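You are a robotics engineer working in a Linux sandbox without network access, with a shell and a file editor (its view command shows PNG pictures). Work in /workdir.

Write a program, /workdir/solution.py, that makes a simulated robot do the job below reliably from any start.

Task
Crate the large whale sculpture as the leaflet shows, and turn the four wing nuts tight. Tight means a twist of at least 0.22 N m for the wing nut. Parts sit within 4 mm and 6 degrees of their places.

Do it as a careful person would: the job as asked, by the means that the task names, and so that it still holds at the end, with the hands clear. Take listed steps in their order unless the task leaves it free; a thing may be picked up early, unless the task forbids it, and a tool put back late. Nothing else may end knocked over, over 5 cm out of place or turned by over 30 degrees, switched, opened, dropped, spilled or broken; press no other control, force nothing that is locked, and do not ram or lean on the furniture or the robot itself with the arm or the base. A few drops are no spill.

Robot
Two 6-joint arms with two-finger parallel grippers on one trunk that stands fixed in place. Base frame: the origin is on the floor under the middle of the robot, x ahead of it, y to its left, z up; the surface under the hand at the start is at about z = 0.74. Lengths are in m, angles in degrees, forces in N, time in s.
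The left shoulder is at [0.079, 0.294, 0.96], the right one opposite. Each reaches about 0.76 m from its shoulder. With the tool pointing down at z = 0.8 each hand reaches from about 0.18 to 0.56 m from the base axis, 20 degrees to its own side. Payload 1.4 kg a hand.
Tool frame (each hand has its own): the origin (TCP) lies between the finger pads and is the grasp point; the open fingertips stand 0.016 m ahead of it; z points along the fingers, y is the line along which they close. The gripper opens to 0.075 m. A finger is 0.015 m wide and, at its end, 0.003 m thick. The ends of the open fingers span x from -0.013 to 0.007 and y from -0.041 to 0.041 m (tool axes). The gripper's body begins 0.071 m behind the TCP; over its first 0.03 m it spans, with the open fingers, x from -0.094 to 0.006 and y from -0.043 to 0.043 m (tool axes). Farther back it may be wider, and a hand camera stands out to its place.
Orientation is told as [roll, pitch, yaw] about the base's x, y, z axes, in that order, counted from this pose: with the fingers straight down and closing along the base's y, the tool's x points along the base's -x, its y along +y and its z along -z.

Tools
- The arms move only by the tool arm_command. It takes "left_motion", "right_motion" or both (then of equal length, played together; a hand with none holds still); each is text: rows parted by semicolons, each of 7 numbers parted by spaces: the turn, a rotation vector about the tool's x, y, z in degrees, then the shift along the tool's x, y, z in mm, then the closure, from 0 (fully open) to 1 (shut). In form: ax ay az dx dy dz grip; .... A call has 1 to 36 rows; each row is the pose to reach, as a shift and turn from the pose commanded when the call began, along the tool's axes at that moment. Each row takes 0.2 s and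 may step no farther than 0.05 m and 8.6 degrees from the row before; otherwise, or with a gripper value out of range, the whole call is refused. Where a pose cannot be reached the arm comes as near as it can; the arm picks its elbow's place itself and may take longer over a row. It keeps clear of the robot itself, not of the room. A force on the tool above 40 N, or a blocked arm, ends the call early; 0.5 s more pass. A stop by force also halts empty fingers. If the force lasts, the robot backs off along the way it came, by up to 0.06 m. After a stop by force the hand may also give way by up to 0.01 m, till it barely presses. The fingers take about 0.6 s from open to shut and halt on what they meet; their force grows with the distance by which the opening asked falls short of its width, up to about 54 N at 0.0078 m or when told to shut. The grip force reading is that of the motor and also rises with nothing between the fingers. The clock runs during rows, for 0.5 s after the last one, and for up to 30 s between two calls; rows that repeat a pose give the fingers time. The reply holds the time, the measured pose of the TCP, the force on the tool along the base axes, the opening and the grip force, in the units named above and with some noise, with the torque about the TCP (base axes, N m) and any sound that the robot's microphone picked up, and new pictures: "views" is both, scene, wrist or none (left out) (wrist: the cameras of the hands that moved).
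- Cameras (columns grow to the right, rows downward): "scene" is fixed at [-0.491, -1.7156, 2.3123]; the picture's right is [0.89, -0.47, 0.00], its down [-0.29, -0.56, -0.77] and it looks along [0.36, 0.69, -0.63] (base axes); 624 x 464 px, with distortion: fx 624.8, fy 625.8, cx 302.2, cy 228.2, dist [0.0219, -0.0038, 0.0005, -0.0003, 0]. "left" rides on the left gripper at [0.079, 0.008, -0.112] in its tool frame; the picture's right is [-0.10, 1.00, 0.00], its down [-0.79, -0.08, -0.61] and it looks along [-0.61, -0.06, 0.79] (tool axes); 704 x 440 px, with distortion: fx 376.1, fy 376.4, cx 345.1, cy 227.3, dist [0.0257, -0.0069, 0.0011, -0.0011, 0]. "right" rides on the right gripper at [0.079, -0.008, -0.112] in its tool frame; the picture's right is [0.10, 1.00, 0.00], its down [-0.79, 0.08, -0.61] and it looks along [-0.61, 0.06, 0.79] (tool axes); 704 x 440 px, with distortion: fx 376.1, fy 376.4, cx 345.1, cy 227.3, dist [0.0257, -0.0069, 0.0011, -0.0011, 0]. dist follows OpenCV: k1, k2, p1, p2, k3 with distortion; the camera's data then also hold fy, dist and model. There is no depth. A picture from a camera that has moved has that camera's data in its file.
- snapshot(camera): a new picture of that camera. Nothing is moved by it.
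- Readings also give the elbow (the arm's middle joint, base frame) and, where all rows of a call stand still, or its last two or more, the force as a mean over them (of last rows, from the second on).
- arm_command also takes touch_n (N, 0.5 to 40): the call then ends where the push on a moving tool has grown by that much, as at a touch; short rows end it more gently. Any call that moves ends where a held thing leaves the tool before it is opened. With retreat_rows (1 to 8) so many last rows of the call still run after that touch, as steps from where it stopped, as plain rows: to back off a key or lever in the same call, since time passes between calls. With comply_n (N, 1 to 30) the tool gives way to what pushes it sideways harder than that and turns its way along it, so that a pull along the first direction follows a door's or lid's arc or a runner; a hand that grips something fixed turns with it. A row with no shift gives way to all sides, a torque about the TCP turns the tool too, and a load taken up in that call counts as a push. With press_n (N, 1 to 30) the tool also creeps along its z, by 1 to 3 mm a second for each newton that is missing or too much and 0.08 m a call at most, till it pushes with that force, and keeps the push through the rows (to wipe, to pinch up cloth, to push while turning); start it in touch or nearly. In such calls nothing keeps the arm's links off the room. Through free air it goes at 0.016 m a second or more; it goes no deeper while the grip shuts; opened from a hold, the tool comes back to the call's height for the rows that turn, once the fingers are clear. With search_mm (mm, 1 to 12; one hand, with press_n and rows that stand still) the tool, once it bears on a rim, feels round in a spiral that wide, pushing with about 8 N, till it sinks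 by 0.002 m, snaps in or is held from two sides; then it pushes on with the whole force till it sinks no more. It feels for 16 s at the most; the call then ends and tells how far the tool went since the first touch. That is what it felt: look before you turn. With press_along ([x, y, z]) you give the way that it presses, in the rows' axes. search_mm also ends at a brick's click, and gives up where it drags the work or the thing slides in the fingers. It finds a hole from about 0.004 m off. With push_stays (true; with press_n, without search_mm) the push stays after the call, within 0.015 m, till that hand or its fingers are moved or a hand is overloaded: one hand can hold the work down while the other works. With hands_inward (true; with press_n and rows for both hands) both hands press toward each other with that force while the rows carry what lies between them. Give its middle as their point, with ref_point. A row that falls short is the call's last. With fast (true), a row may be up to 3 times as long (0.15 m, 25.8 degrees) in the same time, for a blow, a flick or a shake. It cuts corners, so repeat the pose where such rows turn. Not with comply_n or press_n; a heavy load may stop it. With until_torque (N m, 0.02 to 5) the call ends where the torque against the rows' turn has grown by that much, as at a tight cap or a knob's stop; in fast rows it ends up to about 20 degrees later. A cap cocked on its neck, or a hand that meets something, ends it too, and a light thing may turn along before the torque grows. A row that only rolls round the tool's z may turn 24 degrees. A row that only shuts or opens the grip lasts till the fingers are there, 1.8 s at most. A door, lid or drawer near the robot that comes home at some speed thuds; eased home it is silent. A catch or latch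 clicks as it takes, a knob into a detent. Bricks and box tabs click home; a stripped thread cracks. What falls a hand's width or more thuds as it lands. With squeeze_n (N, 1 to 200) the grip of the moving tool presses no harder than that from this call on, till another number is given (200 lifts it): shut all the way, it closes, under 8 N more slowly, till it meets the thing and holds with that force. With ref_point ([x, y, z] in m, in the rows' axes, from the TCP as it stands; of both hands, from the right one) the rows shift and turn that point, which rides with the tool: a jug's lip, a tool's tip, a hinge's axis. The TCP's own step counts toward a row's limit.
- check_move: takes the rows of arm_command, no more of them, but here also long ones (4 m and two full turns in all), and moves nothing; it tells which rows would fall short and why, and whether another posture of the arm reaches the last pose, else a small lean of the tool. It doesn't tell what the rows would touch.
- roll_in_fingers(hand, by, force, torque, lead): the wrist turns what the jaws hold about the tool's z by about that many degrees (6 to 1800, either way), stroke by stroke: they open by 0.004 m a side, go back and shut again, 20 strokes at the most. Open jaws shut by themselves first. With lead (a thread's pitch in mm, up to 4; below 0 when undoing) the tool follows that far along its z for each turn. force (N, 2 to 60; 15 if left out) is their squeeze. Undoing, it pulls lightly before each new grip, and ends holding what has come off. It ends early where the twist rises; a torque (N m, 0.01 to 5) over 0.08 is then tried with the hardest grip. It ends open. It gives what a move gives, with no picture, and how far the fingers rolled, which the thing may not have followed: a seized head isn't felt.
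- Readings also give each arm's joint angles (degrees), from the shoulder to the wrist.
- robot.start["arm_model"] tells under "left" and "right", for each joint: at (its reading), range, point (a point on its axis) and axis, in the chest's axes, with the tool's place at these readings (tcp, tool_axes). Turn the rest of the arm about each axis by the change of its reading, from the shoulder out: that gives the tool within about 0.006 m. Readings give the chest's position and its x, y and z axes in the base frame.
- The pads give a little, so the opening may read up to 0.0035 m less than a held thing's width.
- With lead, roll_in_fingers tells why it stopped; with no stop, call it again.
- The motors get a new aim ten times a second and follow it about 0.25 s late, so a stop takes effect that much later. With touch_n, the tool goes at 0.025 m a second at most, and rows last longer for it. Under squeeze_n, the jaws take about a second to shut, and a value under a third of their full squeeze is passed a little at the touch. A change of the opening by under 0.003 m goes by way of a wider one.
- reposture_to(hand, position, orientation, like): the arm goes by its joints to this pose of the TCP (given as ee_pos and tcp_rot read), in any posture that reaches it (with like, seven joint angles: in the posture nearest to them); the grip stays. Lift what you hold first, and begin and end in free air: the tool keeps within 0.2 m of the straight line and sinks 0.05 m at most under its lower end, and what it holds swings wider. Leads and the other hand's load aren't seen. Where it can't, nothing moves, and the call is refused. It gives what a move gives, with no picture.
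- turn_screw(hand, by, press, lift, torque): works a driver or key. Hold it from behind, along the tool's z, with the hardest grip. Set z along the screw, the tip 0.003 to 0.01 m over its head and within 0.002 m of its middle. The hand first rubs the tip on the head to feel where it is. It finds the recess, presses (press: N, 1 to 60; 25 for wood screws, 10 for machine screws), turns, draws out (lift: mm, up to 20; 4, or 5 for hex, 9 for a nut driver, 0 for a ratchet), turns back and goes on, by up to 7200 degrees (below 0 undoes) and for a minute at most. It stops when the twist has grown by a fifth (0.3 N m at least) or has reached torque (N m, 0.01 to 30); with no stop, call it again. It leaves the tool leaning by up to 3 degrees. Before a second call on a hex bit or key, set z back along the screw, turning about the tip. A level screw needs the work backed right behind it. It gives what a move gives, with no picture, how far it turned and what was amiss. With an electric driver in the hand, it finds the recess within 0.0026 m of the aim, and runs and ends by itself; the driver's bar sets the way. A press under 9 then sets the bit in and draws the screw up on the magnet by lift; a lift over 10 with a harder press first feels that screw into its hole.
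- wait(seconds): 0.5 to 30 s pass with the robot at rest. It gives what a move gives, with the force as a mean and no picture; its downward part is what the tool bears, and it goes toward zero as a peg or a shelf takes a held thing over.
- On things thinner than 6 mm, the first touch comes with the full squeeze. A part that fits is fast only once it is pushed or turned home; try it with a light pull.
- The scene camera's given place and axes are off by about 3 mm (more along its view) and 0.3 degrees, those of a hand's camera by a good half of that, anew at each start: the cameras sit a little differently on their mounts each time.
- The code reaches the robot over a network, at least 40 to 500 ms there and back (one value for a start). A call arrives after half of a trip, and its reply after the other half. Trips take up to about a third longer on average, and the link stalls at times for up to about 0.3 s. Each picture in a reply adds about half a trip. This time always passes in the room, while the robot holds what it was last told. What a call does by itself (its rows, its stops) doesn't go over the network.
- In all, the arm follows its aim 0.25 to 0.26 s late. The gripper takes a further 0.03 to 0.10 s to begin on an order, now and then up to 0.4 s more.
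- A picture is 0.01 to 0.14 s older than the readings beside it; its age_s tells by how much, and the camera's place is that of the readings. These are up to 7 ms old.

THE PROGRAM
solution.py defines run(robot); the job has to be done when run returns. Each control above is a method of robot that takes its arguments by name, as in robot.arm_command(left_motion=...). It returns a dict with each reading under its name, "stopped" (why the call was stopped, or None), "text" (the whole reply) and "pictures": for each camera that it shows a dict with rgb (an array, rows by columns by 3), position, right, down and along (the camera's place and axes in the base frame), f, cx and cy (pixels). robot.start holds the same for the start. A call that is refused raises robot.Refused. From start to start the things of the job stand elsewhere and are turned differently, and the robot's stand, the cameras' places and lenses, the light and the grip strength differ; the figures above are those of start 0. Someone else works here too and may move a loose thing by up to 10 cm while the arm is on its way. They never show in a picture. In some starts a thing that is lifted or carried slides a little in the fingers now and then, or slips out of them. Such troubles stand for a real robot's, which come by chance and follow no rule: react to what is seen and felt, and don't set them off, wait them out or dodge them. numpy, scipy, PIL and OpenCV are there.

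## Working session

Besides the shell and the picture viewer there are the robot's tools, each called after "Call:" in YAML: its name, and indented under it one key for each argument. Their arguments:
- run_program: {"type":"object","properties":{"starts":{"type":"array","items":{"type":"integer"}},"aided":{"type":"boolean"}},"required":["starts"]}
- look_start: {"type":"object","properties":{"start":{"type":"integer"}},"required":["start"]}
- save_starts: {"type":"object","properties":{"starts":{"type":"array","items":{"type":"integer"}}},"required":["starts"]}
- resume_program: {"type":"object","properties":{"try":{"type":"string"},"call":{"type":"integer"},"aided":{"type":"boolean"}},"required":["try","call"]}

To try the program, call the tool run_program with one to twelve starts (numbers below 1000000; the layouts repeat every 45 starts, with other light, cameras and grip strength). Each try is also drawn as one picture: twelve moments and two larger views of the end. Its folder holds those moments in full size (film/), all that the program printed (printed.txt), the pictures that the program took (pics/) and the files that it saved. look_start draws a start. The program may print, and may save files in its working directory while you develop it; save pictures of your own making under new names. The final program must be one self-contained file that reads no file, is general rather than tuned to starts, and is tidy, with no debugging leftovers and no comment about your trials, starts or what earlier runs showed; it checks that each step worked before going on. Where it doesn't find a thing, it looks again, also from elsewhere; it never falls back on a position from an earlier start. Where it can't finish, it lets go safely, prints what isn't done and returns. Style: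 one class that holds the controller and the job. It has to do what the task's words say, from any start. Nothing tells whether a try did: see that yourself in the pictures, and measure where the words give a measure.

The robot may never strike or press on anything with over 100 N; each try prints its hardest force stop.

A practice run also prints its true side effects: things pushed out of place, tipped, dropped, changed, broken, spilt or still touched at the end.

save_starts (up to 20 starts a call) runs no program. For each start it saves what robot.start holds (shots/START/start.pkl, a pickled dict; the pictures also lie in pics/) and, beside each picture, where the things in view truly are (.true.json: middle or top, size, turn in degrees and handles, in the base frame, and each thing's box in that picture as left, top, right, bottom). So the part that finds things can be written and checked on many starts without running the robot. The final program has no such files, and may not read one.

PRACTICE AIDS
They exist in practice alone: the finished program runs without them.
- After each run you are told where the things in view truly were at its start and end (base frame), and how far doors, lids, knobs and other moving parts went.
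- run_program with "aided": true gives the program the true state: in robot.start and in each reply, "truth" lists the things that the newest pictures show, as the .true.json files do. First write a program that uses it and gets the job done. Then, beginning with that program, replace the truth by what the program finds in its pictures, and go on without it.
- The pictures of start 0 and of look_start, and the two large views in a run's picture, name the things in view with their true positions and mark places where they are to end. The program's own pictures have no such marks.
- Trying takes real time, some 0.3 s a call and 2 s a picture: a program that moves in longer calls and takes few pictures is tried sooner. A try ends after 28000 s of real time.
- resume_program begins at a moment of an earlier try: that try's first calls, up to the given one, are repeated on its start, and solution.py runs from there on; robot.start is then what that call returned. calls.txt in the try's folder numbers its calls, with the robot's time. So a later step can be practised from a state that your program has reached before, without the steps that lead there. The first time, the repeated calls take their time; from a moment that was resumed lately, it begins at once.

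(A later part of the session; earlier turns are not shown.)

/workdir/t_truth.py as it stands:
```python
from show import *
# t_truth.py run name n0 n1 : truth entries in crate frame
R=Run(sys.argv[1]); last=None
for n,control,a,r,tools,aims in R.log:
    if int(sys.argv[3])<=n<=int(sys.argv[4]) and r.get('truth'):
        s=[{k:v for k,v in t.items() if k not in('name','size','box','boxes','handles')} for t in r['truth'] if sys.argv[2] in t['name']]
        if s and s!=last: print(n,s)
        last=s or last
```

View /workdir/tmp/a.png

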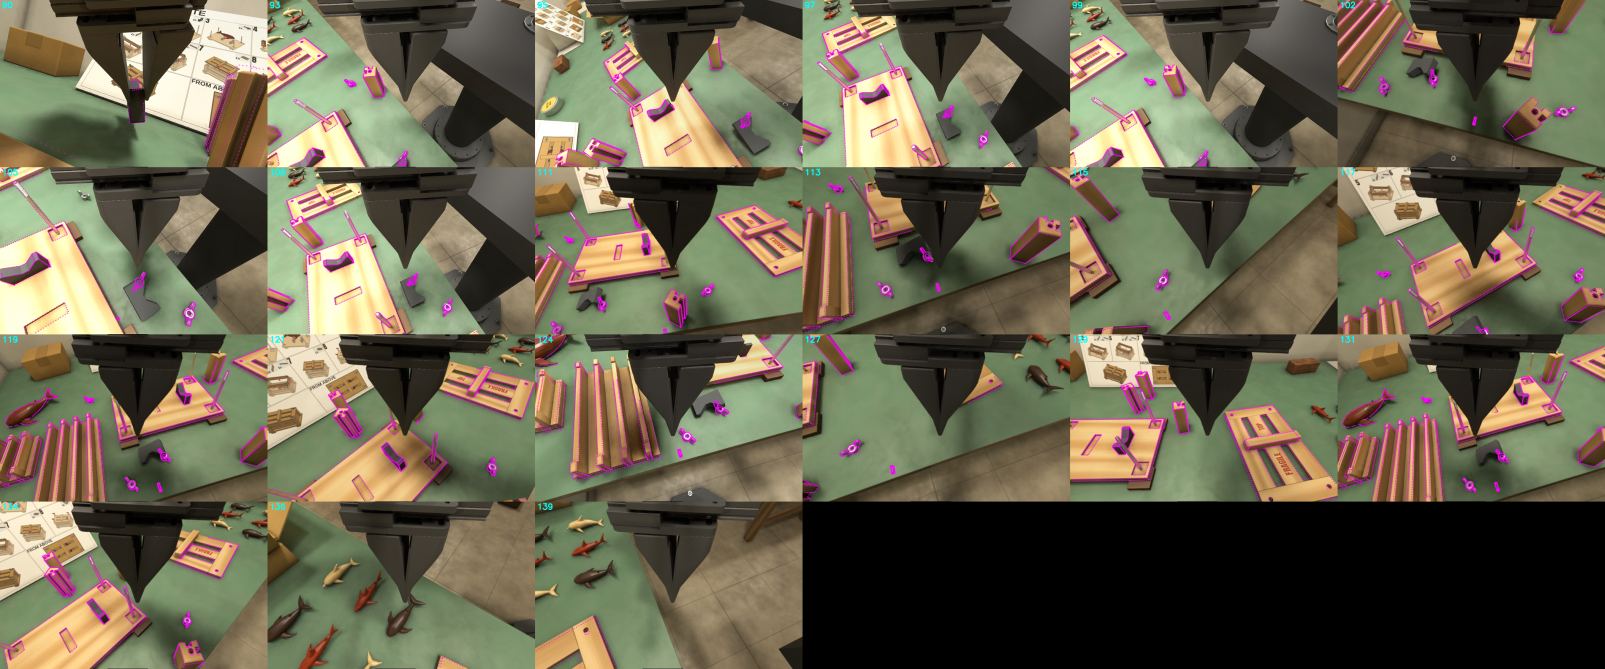

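```bash
cd /workdir && awk -F'[][ ]' '$2>=78 && $2<=136' runs/041_start170/trace.txt | grep -v "detect whale [0-9.]*s$" | cut -c1-170 | uniq | tail -42; python t_truth.py 041_start170 "large whale sculpture" 78 182 | cut -c1-250 | tail -14;  python show.py 041_start170 84-140 6 0.38; awk -F'[][ ]' '$2>=81 && $2<=85' runs/041_start134/trace.txt | cut -c1-150
```

```text
[102 353]   track right cradle ok share 0.80 seen 31 sur 19 [-2.51  0.1   6.19 -0.16  3.59 -0.16]
[105 362]   track left base ok share 0.95 seen 349 sur 2 [-0.26 -0.16 -0.1   0.03  0.03 -0.13]
[106 363]   track right base ok share 0.95 seen 370 sur 4 [-0.5   1.34 -0.06  0.05  0.06  0.19]
[106 363]   track left cradle ok share 0.96 seen 48 sur 1 [-0.75 -0.07 -0.72 -0.07  2.17  0.03]
[106 363]   track right cradle ok share 1.00 seen 32 sur 0 [-0.2   0.03  0.18 -0.02  0.06 -0.01]
[107 370] felt [-1.2  0.6 -4.5] [-1.2  0.7 -4.7] F [-2. -2.  2.] w 15.2
[108 370]   track left base ok share 0.93 seen 294 sur 10 [-0.33  0.18 -0.    0.02  0.04  0.08]
[109 372]   track right base ok share 0.97 seen 332 sur 5 [-1.1   0.8  -0.8   0.06  0.19  0.24]
[109 372]   track left cradle ok share 0.94 seen 21 sur 1 [ 0.4   0.06 -0.13 -0.06 -0.09  0.01]
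[109 372]   track right cradle ok share 0.97 seen 24 sur 0 [ 0.06 -0.    0.06 -0.   -0.18  0.02]
[109 372] dip (-1, -1) [-0.3 -0.1 -3.8] [-0.3 -0.3 -4. ] F [-3. -1.  2.] w 15.2
[110 374] bottom [-0.2 -0.3  1.6] [ 0.1  0.  -0. ] F [ 2. -0.  2.] w 15.2
[113 378]   track left base ok share 0.94 seen 353 sur 6 [-0.21  0.21  0.05 -0.    0.01  0.03]
[114 379]   track right base ok share 0.94 seen 427 sur 6 [-0.37  0.71  0.37  0.16  0.01  0.02]
[114 379] search ['0.84/158', '0.84/158'] F [-2.  0.  0.] w 0.2
[114 379]   search cradle True [   1.54   -1.1    -1.42    0.69   -0.9  -179.47]
[114 379] left [-0.3  0.1  0.4] [-0.1 -0.  57.3] F [ 1. -0. -1.] w 23.2
[114 379] MOVE whale (145.4 330.6 -26.3|0.0 -0.0 135.9) l54s12*:8.8 pinch [14.  0. 23.] to (-130.0 -145.0 -25.7|0.0 0.0 150.0)
[116 390]   track left base ok share 0.90 seen 266 sur 0 [-0.46  0.31 -0.56  0.03 -0.   -0.02]
[116 390]   track left whale ok share 0.90 seen 101 sur 0 [-0.94 -0.75  0.34 -0.12  0.02 -0.26]
[116 390]   track left long slat ok share 0.88 seen 43 sur 0 [-0.53  1.37  0.21  0.01  0.02 -0.13]
[116 390]   track left long slat ok share 0.89 seen 37 sur 0 [-0.66  1.1   0.17  0.01  0.02 -0.07]
[116 390]   track left long slat ok share 0.90 seen 39 sur 0 [-0.44  1.05  0.12  0.02  0.01 -0.1 ]
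[118 394]   track left base ok share 0.83 seen 127 sur 1 [-0.73  0.07 -0.4   0.01  0.02 -0.05]
[118 394]   track left whale ok share 0.65 seen 70 sur 0 [ 0.23  0.33 -0.15  0.12  0.13  0.08]
[119 396] settle 0.14 in 1
[122 400] settle 0.26 in 2
[123 401] grip w 41.7
[125 403]   track left base ok share 0.93 seen 112 sur 3 [ 0.18  0.31  0.07 -0.01  0.23  0.14]
[125 403]   track left whale NO share 0.52 seen 35 sur 2 [0. 0. 0. 0. 0. 0.]
[125 403] search ['0.52/41', '0.59/39'] F [ 1. -0. -2.] w 41.7
[125 403]   search whale False [0. 0. 0. 0. 0. 0.]
[129 426] STOPPED arm_command stopped in row 8 (left hand): the arm was blocked; the commanded pose is now the measured one
[131 428]   track left base ok share 0.90 seen 95 sur 9 [-4.2  -0.54 -0.74 -0.19 -0.01 -0.09]
[131 428]   track left whale ok share 0.62 seen 29 sur 3 [-1.86  0.08  2.64  0.68  4.37  0.34]
[131 428] search ['0.60/31', '0.60/31'] F [-1.  1.  1.] w 41.5
[131 428]   track left whale NO share 0.59 seen 30 sur 0 [0. 0. 0. 0. 0. 0.]
[131 428]   search whale False [-0.15 -0.01  0.2   0.06  0.32  0.01]
[132 432] down [-10.8 -56.9  21.9] [-7.3  2.4  7.4] F [-1.  8.  9.] w 41.5
[134 434] STOPPED arm_command stopped in row 4 (left hand): the held thing left the tool; the commanded pose is now the measured one
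[136 437]   track left base ok share 0.76 seen 138 sur 6 [-1.44 -2.01  0.4  -0.09  0.12 -0.22]
[136 437]   track left whale NO share 0.35 seen 68 sur 16 [0. 0. 0. 0. 0. 0.]
78 [{'centre': [0.654, 0.168, 0.761], 'yaw': 136.0, 'tilt': 0, 'foot_top_z': [0.74, 0.781]}]
123 [{'centre': [0.65, 0.167, 0.761], 'yaw': 126.0, 'tilt': 1, 'foot_top_z': [0.738, 0.784]}]
124 [{'centre': [0.646, 0.169, 0.77], 'yaw': 127.0, 'tilt': 0, 'foot_top_z': [0.749, 0.792]}]
125 [{'centre': [0.646, 0.169, 0.771], 'yaw': 127.0, 'tilt': 0, 'foot_top_z': [0.75, 0.792]}]
126 [{'centre': [0.647, 0.169, 0.772], 'yaw': 126.0, 'tilt': 0, 'foot_top_z': [0.751, 0.793]}]
127 [{'centre': [0.42, -0.259, 0.785], 'yaw': 160.0, 'tilt': 9, 'foot_top_z': [0.754, 0.815]}]
128 [{'centre': [0.42, -0.259, 0.785], 'yaw': 160.0, 'tilt': 9, 'foot_top_z': [0.754, 0.816]}]
129 [{'centre': [0.414, -0.256, 0.783], 'yaw': 161.0, 'tilt': 11, 'foot_top_z': [0.749, 0.818]}]
130 [{'centre': [0.413, -0.258, 0.783], 'yaw': 160.0, 'tilt': 11, 'foot_top_z': [0.749, 0.817]}]
132 [{'centre': [0.413, -0.258, 0.783], 'yaw': 161.0, 'tilt': 10, 'foot_top_z': [0.753, 0.814]}]
133 [{'centre': [0.396, -0.282, 0.773], 'yaw': -166.0, 'tilt': 15, 'foot_top_z': [0.73, 0.816]}]
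134 [{'centre': [0.397, -0.284, 0.774], 'yaw': -166.0, 'tilt': 18, 'foot_top_z': [0.724, 0.824]}]
135 [{'centre': [0.395, -0.28, 0.773], 'yaw': -168.0, 'tilt': 15, 'foot_top_z': [0.729, 0.816]}]
137 [{'centre': [0.396, -0.278, 0.773], 'yaw': -168.0, 'tilt': 17, 'foot_top_z': [0.726, 0.82]}]
[81 194]   track right base ok share 0.97 seen 428 sur 3 [-0.53  0.69 -0.18 -0.01  0.01  0.04]
[81 194] search ['0.86/144', '0.86/144'] F [-1.  1. -0.] w 0.1
[81 194]   search cradle True [ 0.09 -0.19  0.28 -0.17  0.64  0.33]
[81 194] left [0.1 0.2 0.5] [-0.5 -0.2 57.3] F [ 2.  0. -0.] w 23.4
[81 194] MOVE cradle (187.7 69.0 -25.2|-0.1 0.1 38.8) l49s28R*:9.9 pinch [-24.   0.  28.] to (-165.0 -45.0 -25.7|0.0 0.0 -105.0)
[84 206]   track left base ok share 0.64 seen 122 sur 18 [ 27.9   32.21 -14.21   0.16  -1.27  -0.15]
[84 206]   track left cradle ok share 0.85 seen 127 sur 12 [-41.8  -10.5   13.52   0.66   0.74  -1.05]
[84 206]   track left cradle ok share 0.85 seen 127 sur 12 [-41.8  -10.5   13.52   0.66   0.74  -1.05]
[85 207] settle 0.52 in 1
```

View /workdir/tmp/a.png

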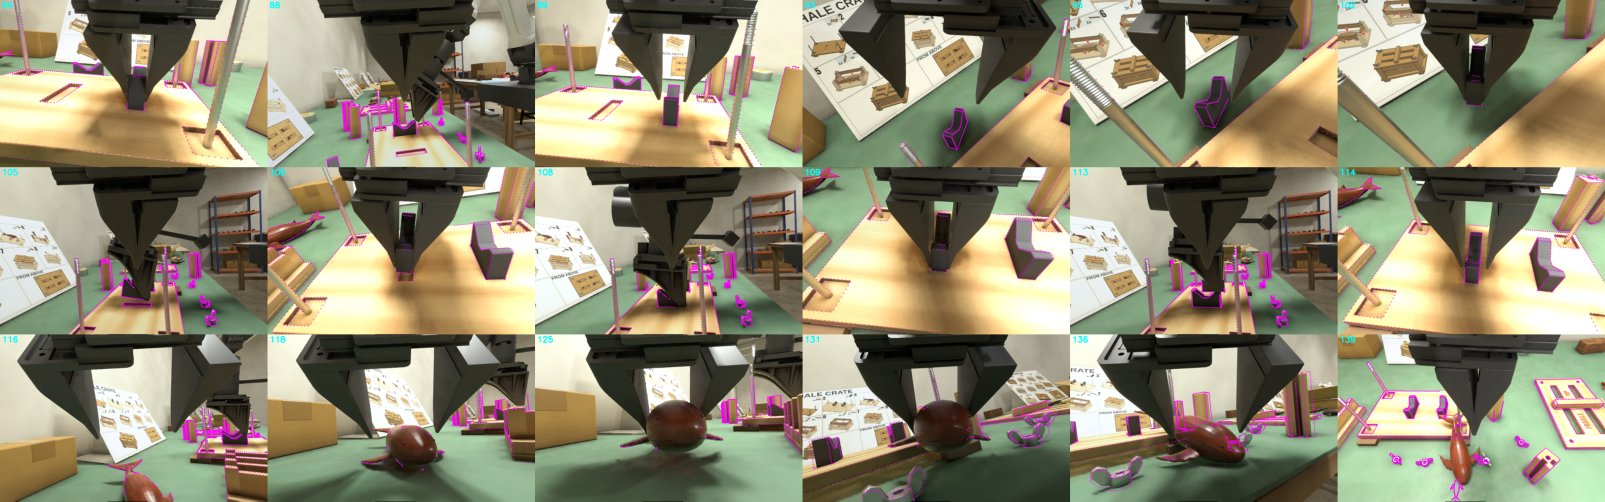

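```bash
cd /workdir && wc -l src/*.py && cat src/a_head.py src/d_parts.py
```

```text
    20 src/a_head.py
   104 src/b_geom.py
   149 src/c_shape.py
   232 src/d_parts.py
   173 src/e_view.py
   173 src/f_arm.py
   775 src/g_job.py
   303 src/h_plan.py
   461 src/i_carry.py
   125 src/j_nuts.py
   103 src/k_run.py
  2618 total
"""Crates the large whale sculpture: cradles, whale, posts, two rounds of slats, lid and four wing nuts.

All poses are 4 x 4 matrices in the crate's frame, whose origin is the middle of the base's top face. The arms' readings
are some degrees off, so one Kalman filter estimates their errors together with the poses of the things, from the edges
of each thing's model fitted to the hand cameras' pictures.
"""
from contextlib import contextmanager, suppress
from types import SimpleNamespace as Record

import cv2
import numpy as np
from scipy.optimize import linear_sum_assignment
from scipy.spatial import ConvexHull
from scipy.spatial.distance import cdist
from scipy.spatial.transform import Rotation

MM = 0.001
DEG = np.pi / 180
EX, EY, EZ = np.eye(3)
CUBE = np.array([(x, y, z) for x in (-1, 1) for y in (-1, 1) for z in (-1, 1)])


# ---------------------------------------------------------------- the kit (millimetres)

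TABLE = -25.7
RODS = [(x, y) for x in (63, -63) for y in (118, -118)]
ROD_TOP = 111.5
SLOTS = (22.0, -64.0)
SUNK = -4.8                 # the floor of the slots and sockets
POST_TOP = SUNK + 95
LID_TOP = POST_TOP + 9.5
RACK_FLOOR = 6.0
NUT_TRAVEL = (106.9, 100.7)  # the height of a nut's foot where the thread starts, and on the lid
PITCH = 1.0


def base_shape():
    """The plate with its sockets, slots and rods, and the four corner stops round it."""
    plate = rectangle(168, 278)
    pieces = prism(plate, -11, 0) + block(plate, TABLE, SUNK)
    top = [(-29.5, 29.5, 30.6, 139), (-29.5, 29.5, -55.4, 13.4), (-29.5, 29.5, -139, -72.6)]
    for s in (1, -1):
        top += [(29.5 * s, 48.4 * s, -139, 139), (29.5 * s, 84 * s, -103.4, 103.4), (77.6 * s, 84 * s, -139, 139),
                (-84, 84, 132.6 * s, 139 * s)]
    for x0, x1, y0, y1 in top:
        pieces += block([(x, y) for x in (x0, x1) for y in (y0, y1)], -11, 0)
    for x, y in RODS:
        pieces += pocket(rectangle(29.2, 29.2, x, y), -SUNK) + block(circle(2.7, x, y, 6), SUNK, ROD_TOP)
        pieces += tube((x, y, 0, 2.8), (x, y, 85, 2.8)) + tube((x, y, 88, 2.95), (x, y, 109, 2.95))
        pieces += rim(circle(2.2, x, y, 6), ROD_TOP, hollow=True)
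        pieces += block(rectangle(43, 50, 81.5 * np.sign(x), 120 * np.sign(y)), TABLE, -14)
    for y in SLOTS:
        pieces += pocket(rectangle(59, 17.2, 0, y), -SUNK)
    return make_shape(pieces, 3.5)


def post_shape():
    """Its grooves face +x and +y."""
    a, g, d = 14, 4.5, 7.5
    section = [(-a, -a), (a, -a), (a, -g), (d, -g), (d, g), (a, g), (a, a), (g, a), (g, d), (-g, d), (-g, a), (-a, a)]
    pieces = prism(section, 0, 95, 1.0) + rim(circle(3.5), 95, 1, True) + rim(circle(3.5), 0, -1, True)
    for x0, y0, x1, y1 in ((-a, -a, d, d), (0, -a, a, -g), (-a, 0, -g, a), (g, g, a, a)):
        pieces += block([(x0, y0), (x1, y0), (x1, y1), (x0, y1)], 0.5, 94.5)
    return make_shape(pieces, 2.5)


def cradle_shape():
    half = [(28.7, 0.3), (28.7, 35.3), (22.6, 35.3), (4.5, 20.8)]
    pieces = prism(half + [(-x, z) for x, z in half[::-1]], -7.8, 7.8) + block(rectangle(58, 21, 0, 10.5), -8, 8)
    for s in (1, -1):
        pieces += block([(4.5 * s, 0), (29 * s, 0), (29 * s, 35.5), (22.6 * s, 35.5), (4.5 * s, 21)], -8, 8)
    return make_shape(stood_up(pieces), 2.0)


def slat_pieces(length):
    a, e = length / 2, length / 2 - 13.8
    half = [(e, 4.5), (e, 0.3), (a, 0.3), (a, 43.7), (e, 43.7), (e, 39.5)]
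    pieces = prism(half + [(-x, z) for x, z in half[::-1]], -4, 4) + block(rectangle(length, 35, 0, 22), -4, 4)
    for s in (1, -1):
        pieces += block(rectangle(a - e, 44, s * (a + e) / 2, 22), -4, 4)
    return stood_up(pieces)


def rack_places():
    return [flat(0, 34 * (k - 1.5), RACK_FLOOR) for k in range(4)]


def rack_shape(length, filled):
    pieces = prism(rectangle(length, 136), 0, 16.5) + block(rectangle(length, 136), 0, 16.2)
    for place in rack_places() if filled else ():
        pieces += moved(slat_pieces(length), place)
    return make_shape(pieces, 4.0)


def lid_shape():
    top, bar = LID_TOP - POST_TOP, rectangle(21.2, 130)
    pieces = prism(rectangle(272, 162), 0, top) + prism(bar, top, 30.5) + block(bar, top, 31)
    pieces += block(rectangle(272, 40), 0, top)
    for s in (1, -1):
        pieces += rim(rectangle(192, 21, 0, 30.5 * s), top, hollow=True)
        pieces += block(rectangle(272, 40, 0, 61 * s), 0, top) + block(rectangle(40, 162, 116 * s), 0, top)
        for r in (1, -1):
            pieces += rim(circle(3.85, 118 * s, 63 * r, 8), top, hollow=True)
    return make_shape(pieces, 4.0)


def nut_shape():
    wing = np.array([(7.6, 2.5), (13.2, 4.8), (17.8, 11), (17.5, 16.3), (14.6, 18.3), (9.3, 16.1), (6.5, 9)])
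    pieces = tube((0, 0, 0.5, 7.9), (0, 0, 8.3, 7.8)) + block(circle(7.7, n=10), 0, 8.8) + rim(circle(3.4), 8.8, hollow=True)
    pieces += rim(circle(7.7, n=16), 8.8) + rim(circle(7.8, n=16), 0, -1) + rim(circle(3.4), 0, -1, True)
    for yaw in (0, 180):
        pieces += moved(stood_up(prism(wing, -1.7, 1.7) + block(wing, -1.8, 1.8)), flat(0, 0, 0, yaw))
    return make_shape(pieces, 1.5)


def whale_shape():
    """Its head points along +x."""
    wide = 1.11
    body = [(-54, 28.8, 3.5), (-44, 24.6, 5.5), (-32, 21.2, 8.5), (-18, 20, 12.2), (0, 20.6, 16.8), (20, 20.1, 19.7),
            (40, 20.2, 19.9), (54, 19, 18.9), (66, 17.7, 14.4), (74, 17.6, 10), (79, 18, 5.8)]
    fins = [[(50.7, 23, 12.1), (43.9, 35.6, 8.2), (33.6, 42.8, 6), (9.2, 51.2, 2.3), (20.2, 36.2, 4.2), (30.5, 22, 12.7)],
            [(-51.8, 5, 28.1), (-62.5, 22.2, 30.3), (-80.6, 38, 33.2), (-76.3, 18.8, 31.7), (-70.5, 0, 31.6)]]
    pieces = tube(*[(x, 0, z, r) for x, z, r in body])
    rings = [[(x, y * wide, z + up) for y, up in circle(0.95 * r, n=10)] for x, z, r in [*body[::2], (83, 18, 2)]]
    for a, b in zip(rings, rings[1:]):
        pieces += solid(a + b)
    for fin in fins:
        for s in (1, -1):
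            points = np.array(fin, float) * (1, s, 1)
            pieces += [piece for a, b in zip(points, points[1:]) for piece in edge(a, b, EZ, -EZ)]
            pieces += solid(np.vstack([points + 0.3 * EZ, points - 0.3 * EZ]))
    return make_shape(pieces, 3.0, wide)


def grounded(shape, R):
    """The pose with the turn R in which a shape lies on the origin."""
    return pose(-np.r_[(R @ shape.middle)[:2], (np.vstack(shape.corners) @ R.T)[:, 2].min()], R)


def hold(point, axis, width, cost, depth=5.0, rough=False, across=None, skew=(90, 90, 90), span=45):
    """A way to pinch a part: the point lies between the pads, depth ahead of the TCP and across it along the tool's x,
    and the fingers close along axis. They may come to it askew by so many degrees about the part's axes, and then open
    wider by span for each radian. A rough hold will do for fetching the part but not for fitting it."""
    return Record(point=np.array(point, float), axis=unit(axis), width=width, cost=cost, rough=rough, skew=np.radians(skew),
                  span=span, pad=np.array([depth / 4 - 4 if across is None else across, 0, depth]))


def make_part(name, shape, colour, holds=(), twins=(), lying=(), period=180, guises=(0,), skews=(), weight=0.0,
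              snug=(0.7, 0.7, 0.6, 1.2, 1.2, 1.2), deck=None):
    """twins: axes of half turns that leave it the same; lying: turns that bring it to its other ways of resting;
    guises: yaws at which it looks much the same; skews: turns that the closing fingers may give it;
    snug: how near to its seat it comes to rest, in millimetres and degrees; deck: the height of a face that things may lie on."""
    rests = [pose()] + [grounded(shape, Rotation.from_euler("xyz", angles, degrees=True).as_matrix()) for angles in lying]
    grasps = []
    for h in holds:
        middles, radii = spread_hand(hand_balls(0), (h.width + 3) * MM)
        for y in (h.axis, -h.axis):
            z = turn(np.outer(np.arange(0, 360, 6) * DEG, y)) @ unit(np.cross(y, np.cross(y, EZ if abs(y[2]) < 0.9 else EY)))
            R = np.stack([np.cross(y, z), np.broadcast_to(y, z.shape), z], -1)
            G = pose((h.point - R @ h.pad) * MM, R)
            clear = (distance(shape, apply(G, middles)) > radii).all(1)
            grasps += [(T, h.point * MM, h.width * MM, h.cost, h.rough, h.skew, h.span * MM) for T in G[clear]]
    grasps, pinches, widths, costs, rough, most_skew, spans = map(np.array, zip(*grasps)) if grasps else [()] * 7
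    return Record(name=name, shape=shape, colour=colour, rests=rests, period=period * DEG, weight=weight,
                  twins=[pose()] + [swung(pose(), unit(axis) * np.pi, shape.middle) for axis in twins],
                  guises=[flat(0, 0, 0, yaw) for yaw in guises], grasps=grasps, pinches=pinches, widths=widths, costs=costs,
                  rough=rough, deck=deck, snug=np.array(snug), most_skew=most_skew, spans=spans,
                  skews=[np.zeros(3)] + [np.array(skew) * sign * DEG for skew in skews for sign in (1, -1)])


def make_kit():
    kit = Record(base=make_part("base", base_shape(), "wood", deck=0.0))
    kit.cradle = make_part(
        "cradle", cradle_shape(), "grey", twins=[EZ], lying=[(90, 0, 0), (0, 90, 0), (180, 0, 0)],
        skews=[EZ * 12, EZ * 24, EZ * 36, EZ * 48, EX * 15, EX * 30, (20, 0, 20), (20, 0, -20), (15, 0, 36), (15, 0, -36)],
        holds=[hold((0, 0, 14), EY, 16, 0), *[hold((x, 0, 22), EY, 16, 0.4) for x in (17, -17)],
               hold((0, 0, 24), EX, 58, 0.5, 5, True, skew=(30, 0, 12)), hold((0, 0, 29), EX, 58, 2, 11, True, skew=(30, 0, 12)),
               *[hold((x, 0, 28), EY, 16, 1, 11, True) for x in (24, -24)],
               *[hold((x, 0, 32), EY, 16, 3, 13.5, True, across) for x in (26, -26) for across in (3, -2)]])
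    kit.whale = make_part(
        "whale", whale_shape(), "red", period=360, weight=1.0, lying=[(180, 0, 0)], skews=[EZ * 12, EZ * 24],
        snug=(1.5, 1, 1, 3, 3, 1.5),
        holds=[*[hold((x, 0, 23), turn(EX * roll) @ EY, 44, abs(x - 24) / 20 + 4 * abs(roll))
                 for x in (14, 24, 34) for roll in (0, 0.2, -0.2, 0.4, -0.4)],
               *[hold((-26, 0, 21), turn(EX * roll) @ EY, 25, 3, 8, True) for roll in (0, 0.4, -0.4, 0.6, -0.6, 0.8, -0.8)]])
    kit.post = make_part(
        "post", post_shape(), "wood", period=360, guises=(0, 90, 180, 270), twins=[(1, 1, 0)], weight=0.4,
        lying=[(90, 0, 0), (-90, 0, 0)], skews=[EZ * 12, EZ * 24, *[axis * angle for axis in (EX, EY) for angle in (15, 33, 48)]],
        holds=[hold((0, 0, z), axis, 28, abs(z - 47.5) / 80 + (depth > 5), depth) for axis in (EX, EY)
               for z, depth in ((7, 10), (12, 5), (30, 5), (47.5, 5), (65, 5), (83, 5), (88, 10))])
    kit.racks = {}
    for name, length, along in (("long", 220, (0, 25, -25, 50, -50, 70, -70)), ("short", 110, (0, 14, -14, 28, -28))):
        setattr(kit, name, make_part(
            name + " slat", make_shape(slat_pieces(length), 3.0), "wood", twins=[EZ, EX, EY], lying=[(90, 0, 0)],
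            weight=length / 500, snug=(0.7, 0.7, 0.6, 1.5, 0.4, 0.4),
            holds=[*[hold((x, 0, z), EY, 8, (x / 40) ** 2, 6) for x in along for z in (30, 14)],
                   *[hold((x, 0, 22), EZ, 35, 1, 13, True) for x in along[:5]]]))
        kit.racks[name] = [make_part(name + " rack", rack_shape(length, filled), "wood", deck=16.5) for filled in (True, False)]
    kit.lid = make_part(
        "lid", lid_shape(), "wood", twins=[EZ], weight=2.0, skews=[EY * 6, EY * 12], snug=(0.7, 0.7, 0.6, 0.3, 0.3, 0.4),
        deck=LID_TOP - POST_TOP,
        holds=[hold((0, y, z), EX, 21, abs(y) / 10 + (z - 23) / 6) for y in (0, 12, -12) for z in (23, 26)])
    kit.nut = make_part(
        "nut", nut_shape(), "grey", twins=[EZ], snug=(0.6, 0.6, 1, 2, 2, 10),
        lying=[(90, 0, 0), (90, 15, 0), (90, -15, 0), (122, 0, 0)],
        skews=[EZ * 15, EZ * 30, EZ * 45, *[(roll, 0, yaw) for roll in (15, 30, 42) for yaw in (0, 20, -20, 40, -40)]],
        holds=[hold((0, 0, 6), EY, 16, 0, 11.5, skew=(0, 0, 45)), hold((0, 0, 6), EY, 16, 0.7, 12.7, across=3.2, skew=(0, 0, 45)),
               hold((0, 0, 13), EX, 35.6, 1.5, 9, skew=(0, 0, 15), span=10),
               *[hold((14.5 * s, 0, 13.5), EY, 3.6, 2, 12, True, skew=(42, 0, 40), span=5) for s in (1, -1)],
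               *[hold((13 * s, 0, 12), (-0.75 * s, 0, 0.66), 11, 6, 13, True, skew=(0, 0, 20), span=0) for s in (1, -1)]])
    return kit


def make_steps(kit):
    """The leaflet's steps, each a list of seats. rise: how far above its seat a part meets the crate;
    releases: from how far above its seat, and at what lean, the part may be left to slide home."""
    def seat(part, x, y, z, yaw, mouth, releases=((0, 0),)):
        return Record(part=part, T=flat(x, y, z, yaw), rise=(mouth - z) * MM, releases=np.array(releases) * (MM, DEG),
                      slant=(8 if part is kit.whale else 3.8 if part is kit.cradle else 5.5) * DEG, thing=None, done=False, foreseen=False)

    def slats(z):
        most = POST_TOP - 15 - z
        releases = [(drop, 0) for drop in np.linspace(0, most, 3 if z else 5)]
        releases += [(most + more, lean * s) for more, lean in ((0, 3.5), (3, 5.5)) for s in (1, -1)]
        return ([seat(kit.long, x, 0, z, 90, POST_TOP, releases) for x in (63, -63)]
                + [seat(kit.short, 0, y, z, 0, POST_TOP, releases) for y in (118, -118)])

    return {"cradles": [seat(kit.cradle, 0, y, SUNK, 0, 0) for y in SLOTS],
            "whale": [seat(kit.whale, 0, 0, 15, -90, 32)],
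            "posts": [seat(kit.post, x, y, SUNK, yaw, ROD_TOP) for (x, y), yaw in zip(RODS, (180, 90, 270, 0))],
            "lower slats": slats(0), "upper slats": slats(44),
            "lid": [seat(kit.lid, 0, 0, POST_TOP, 90, ROD_TOP)],
            "wing nuts": [seat(kit.nut, x, y, NUT_TRAVEL[0], 0, ROD_TOP) for x, y in RODS]}


def stand_shape():
    """The robot's own platform, the arms' feet and the mast, in the robot's frame."""
    pieces = block(rectangle(300, 846, 13), 785, 878) + block(circle(60, -60, n=6), 878, 1600)
    for y in (300, -300):
        pieces += block(circle(70, 55, y, 8), 878, 1020)
    return make_shape(pieces, 10.0)


def room_shape():
    """What stands round the work: the wall on the left and the leaflet with the box beside it."""
    leaflet = solid([(x, y, z) for y in (-260, 270) for x, z in ((252, TABLE), (397, 235), (480, TABLE))])
    return make_shape(leaflet + block(rectangle(1500, 100, 0, 650), -300, 900)
                      + block(rectangle(200, 340, 420, 430), TABLE, 90), 10.0)


PLATFORM_EDGE = np.array([0.163, 0, 0.878])
PLATE_POINTS = np.array([(x, y, 0) for x in (-70, -25, 25, 70) for y in (-125, -80, -25, 45, 90, 125)]) * MM
```

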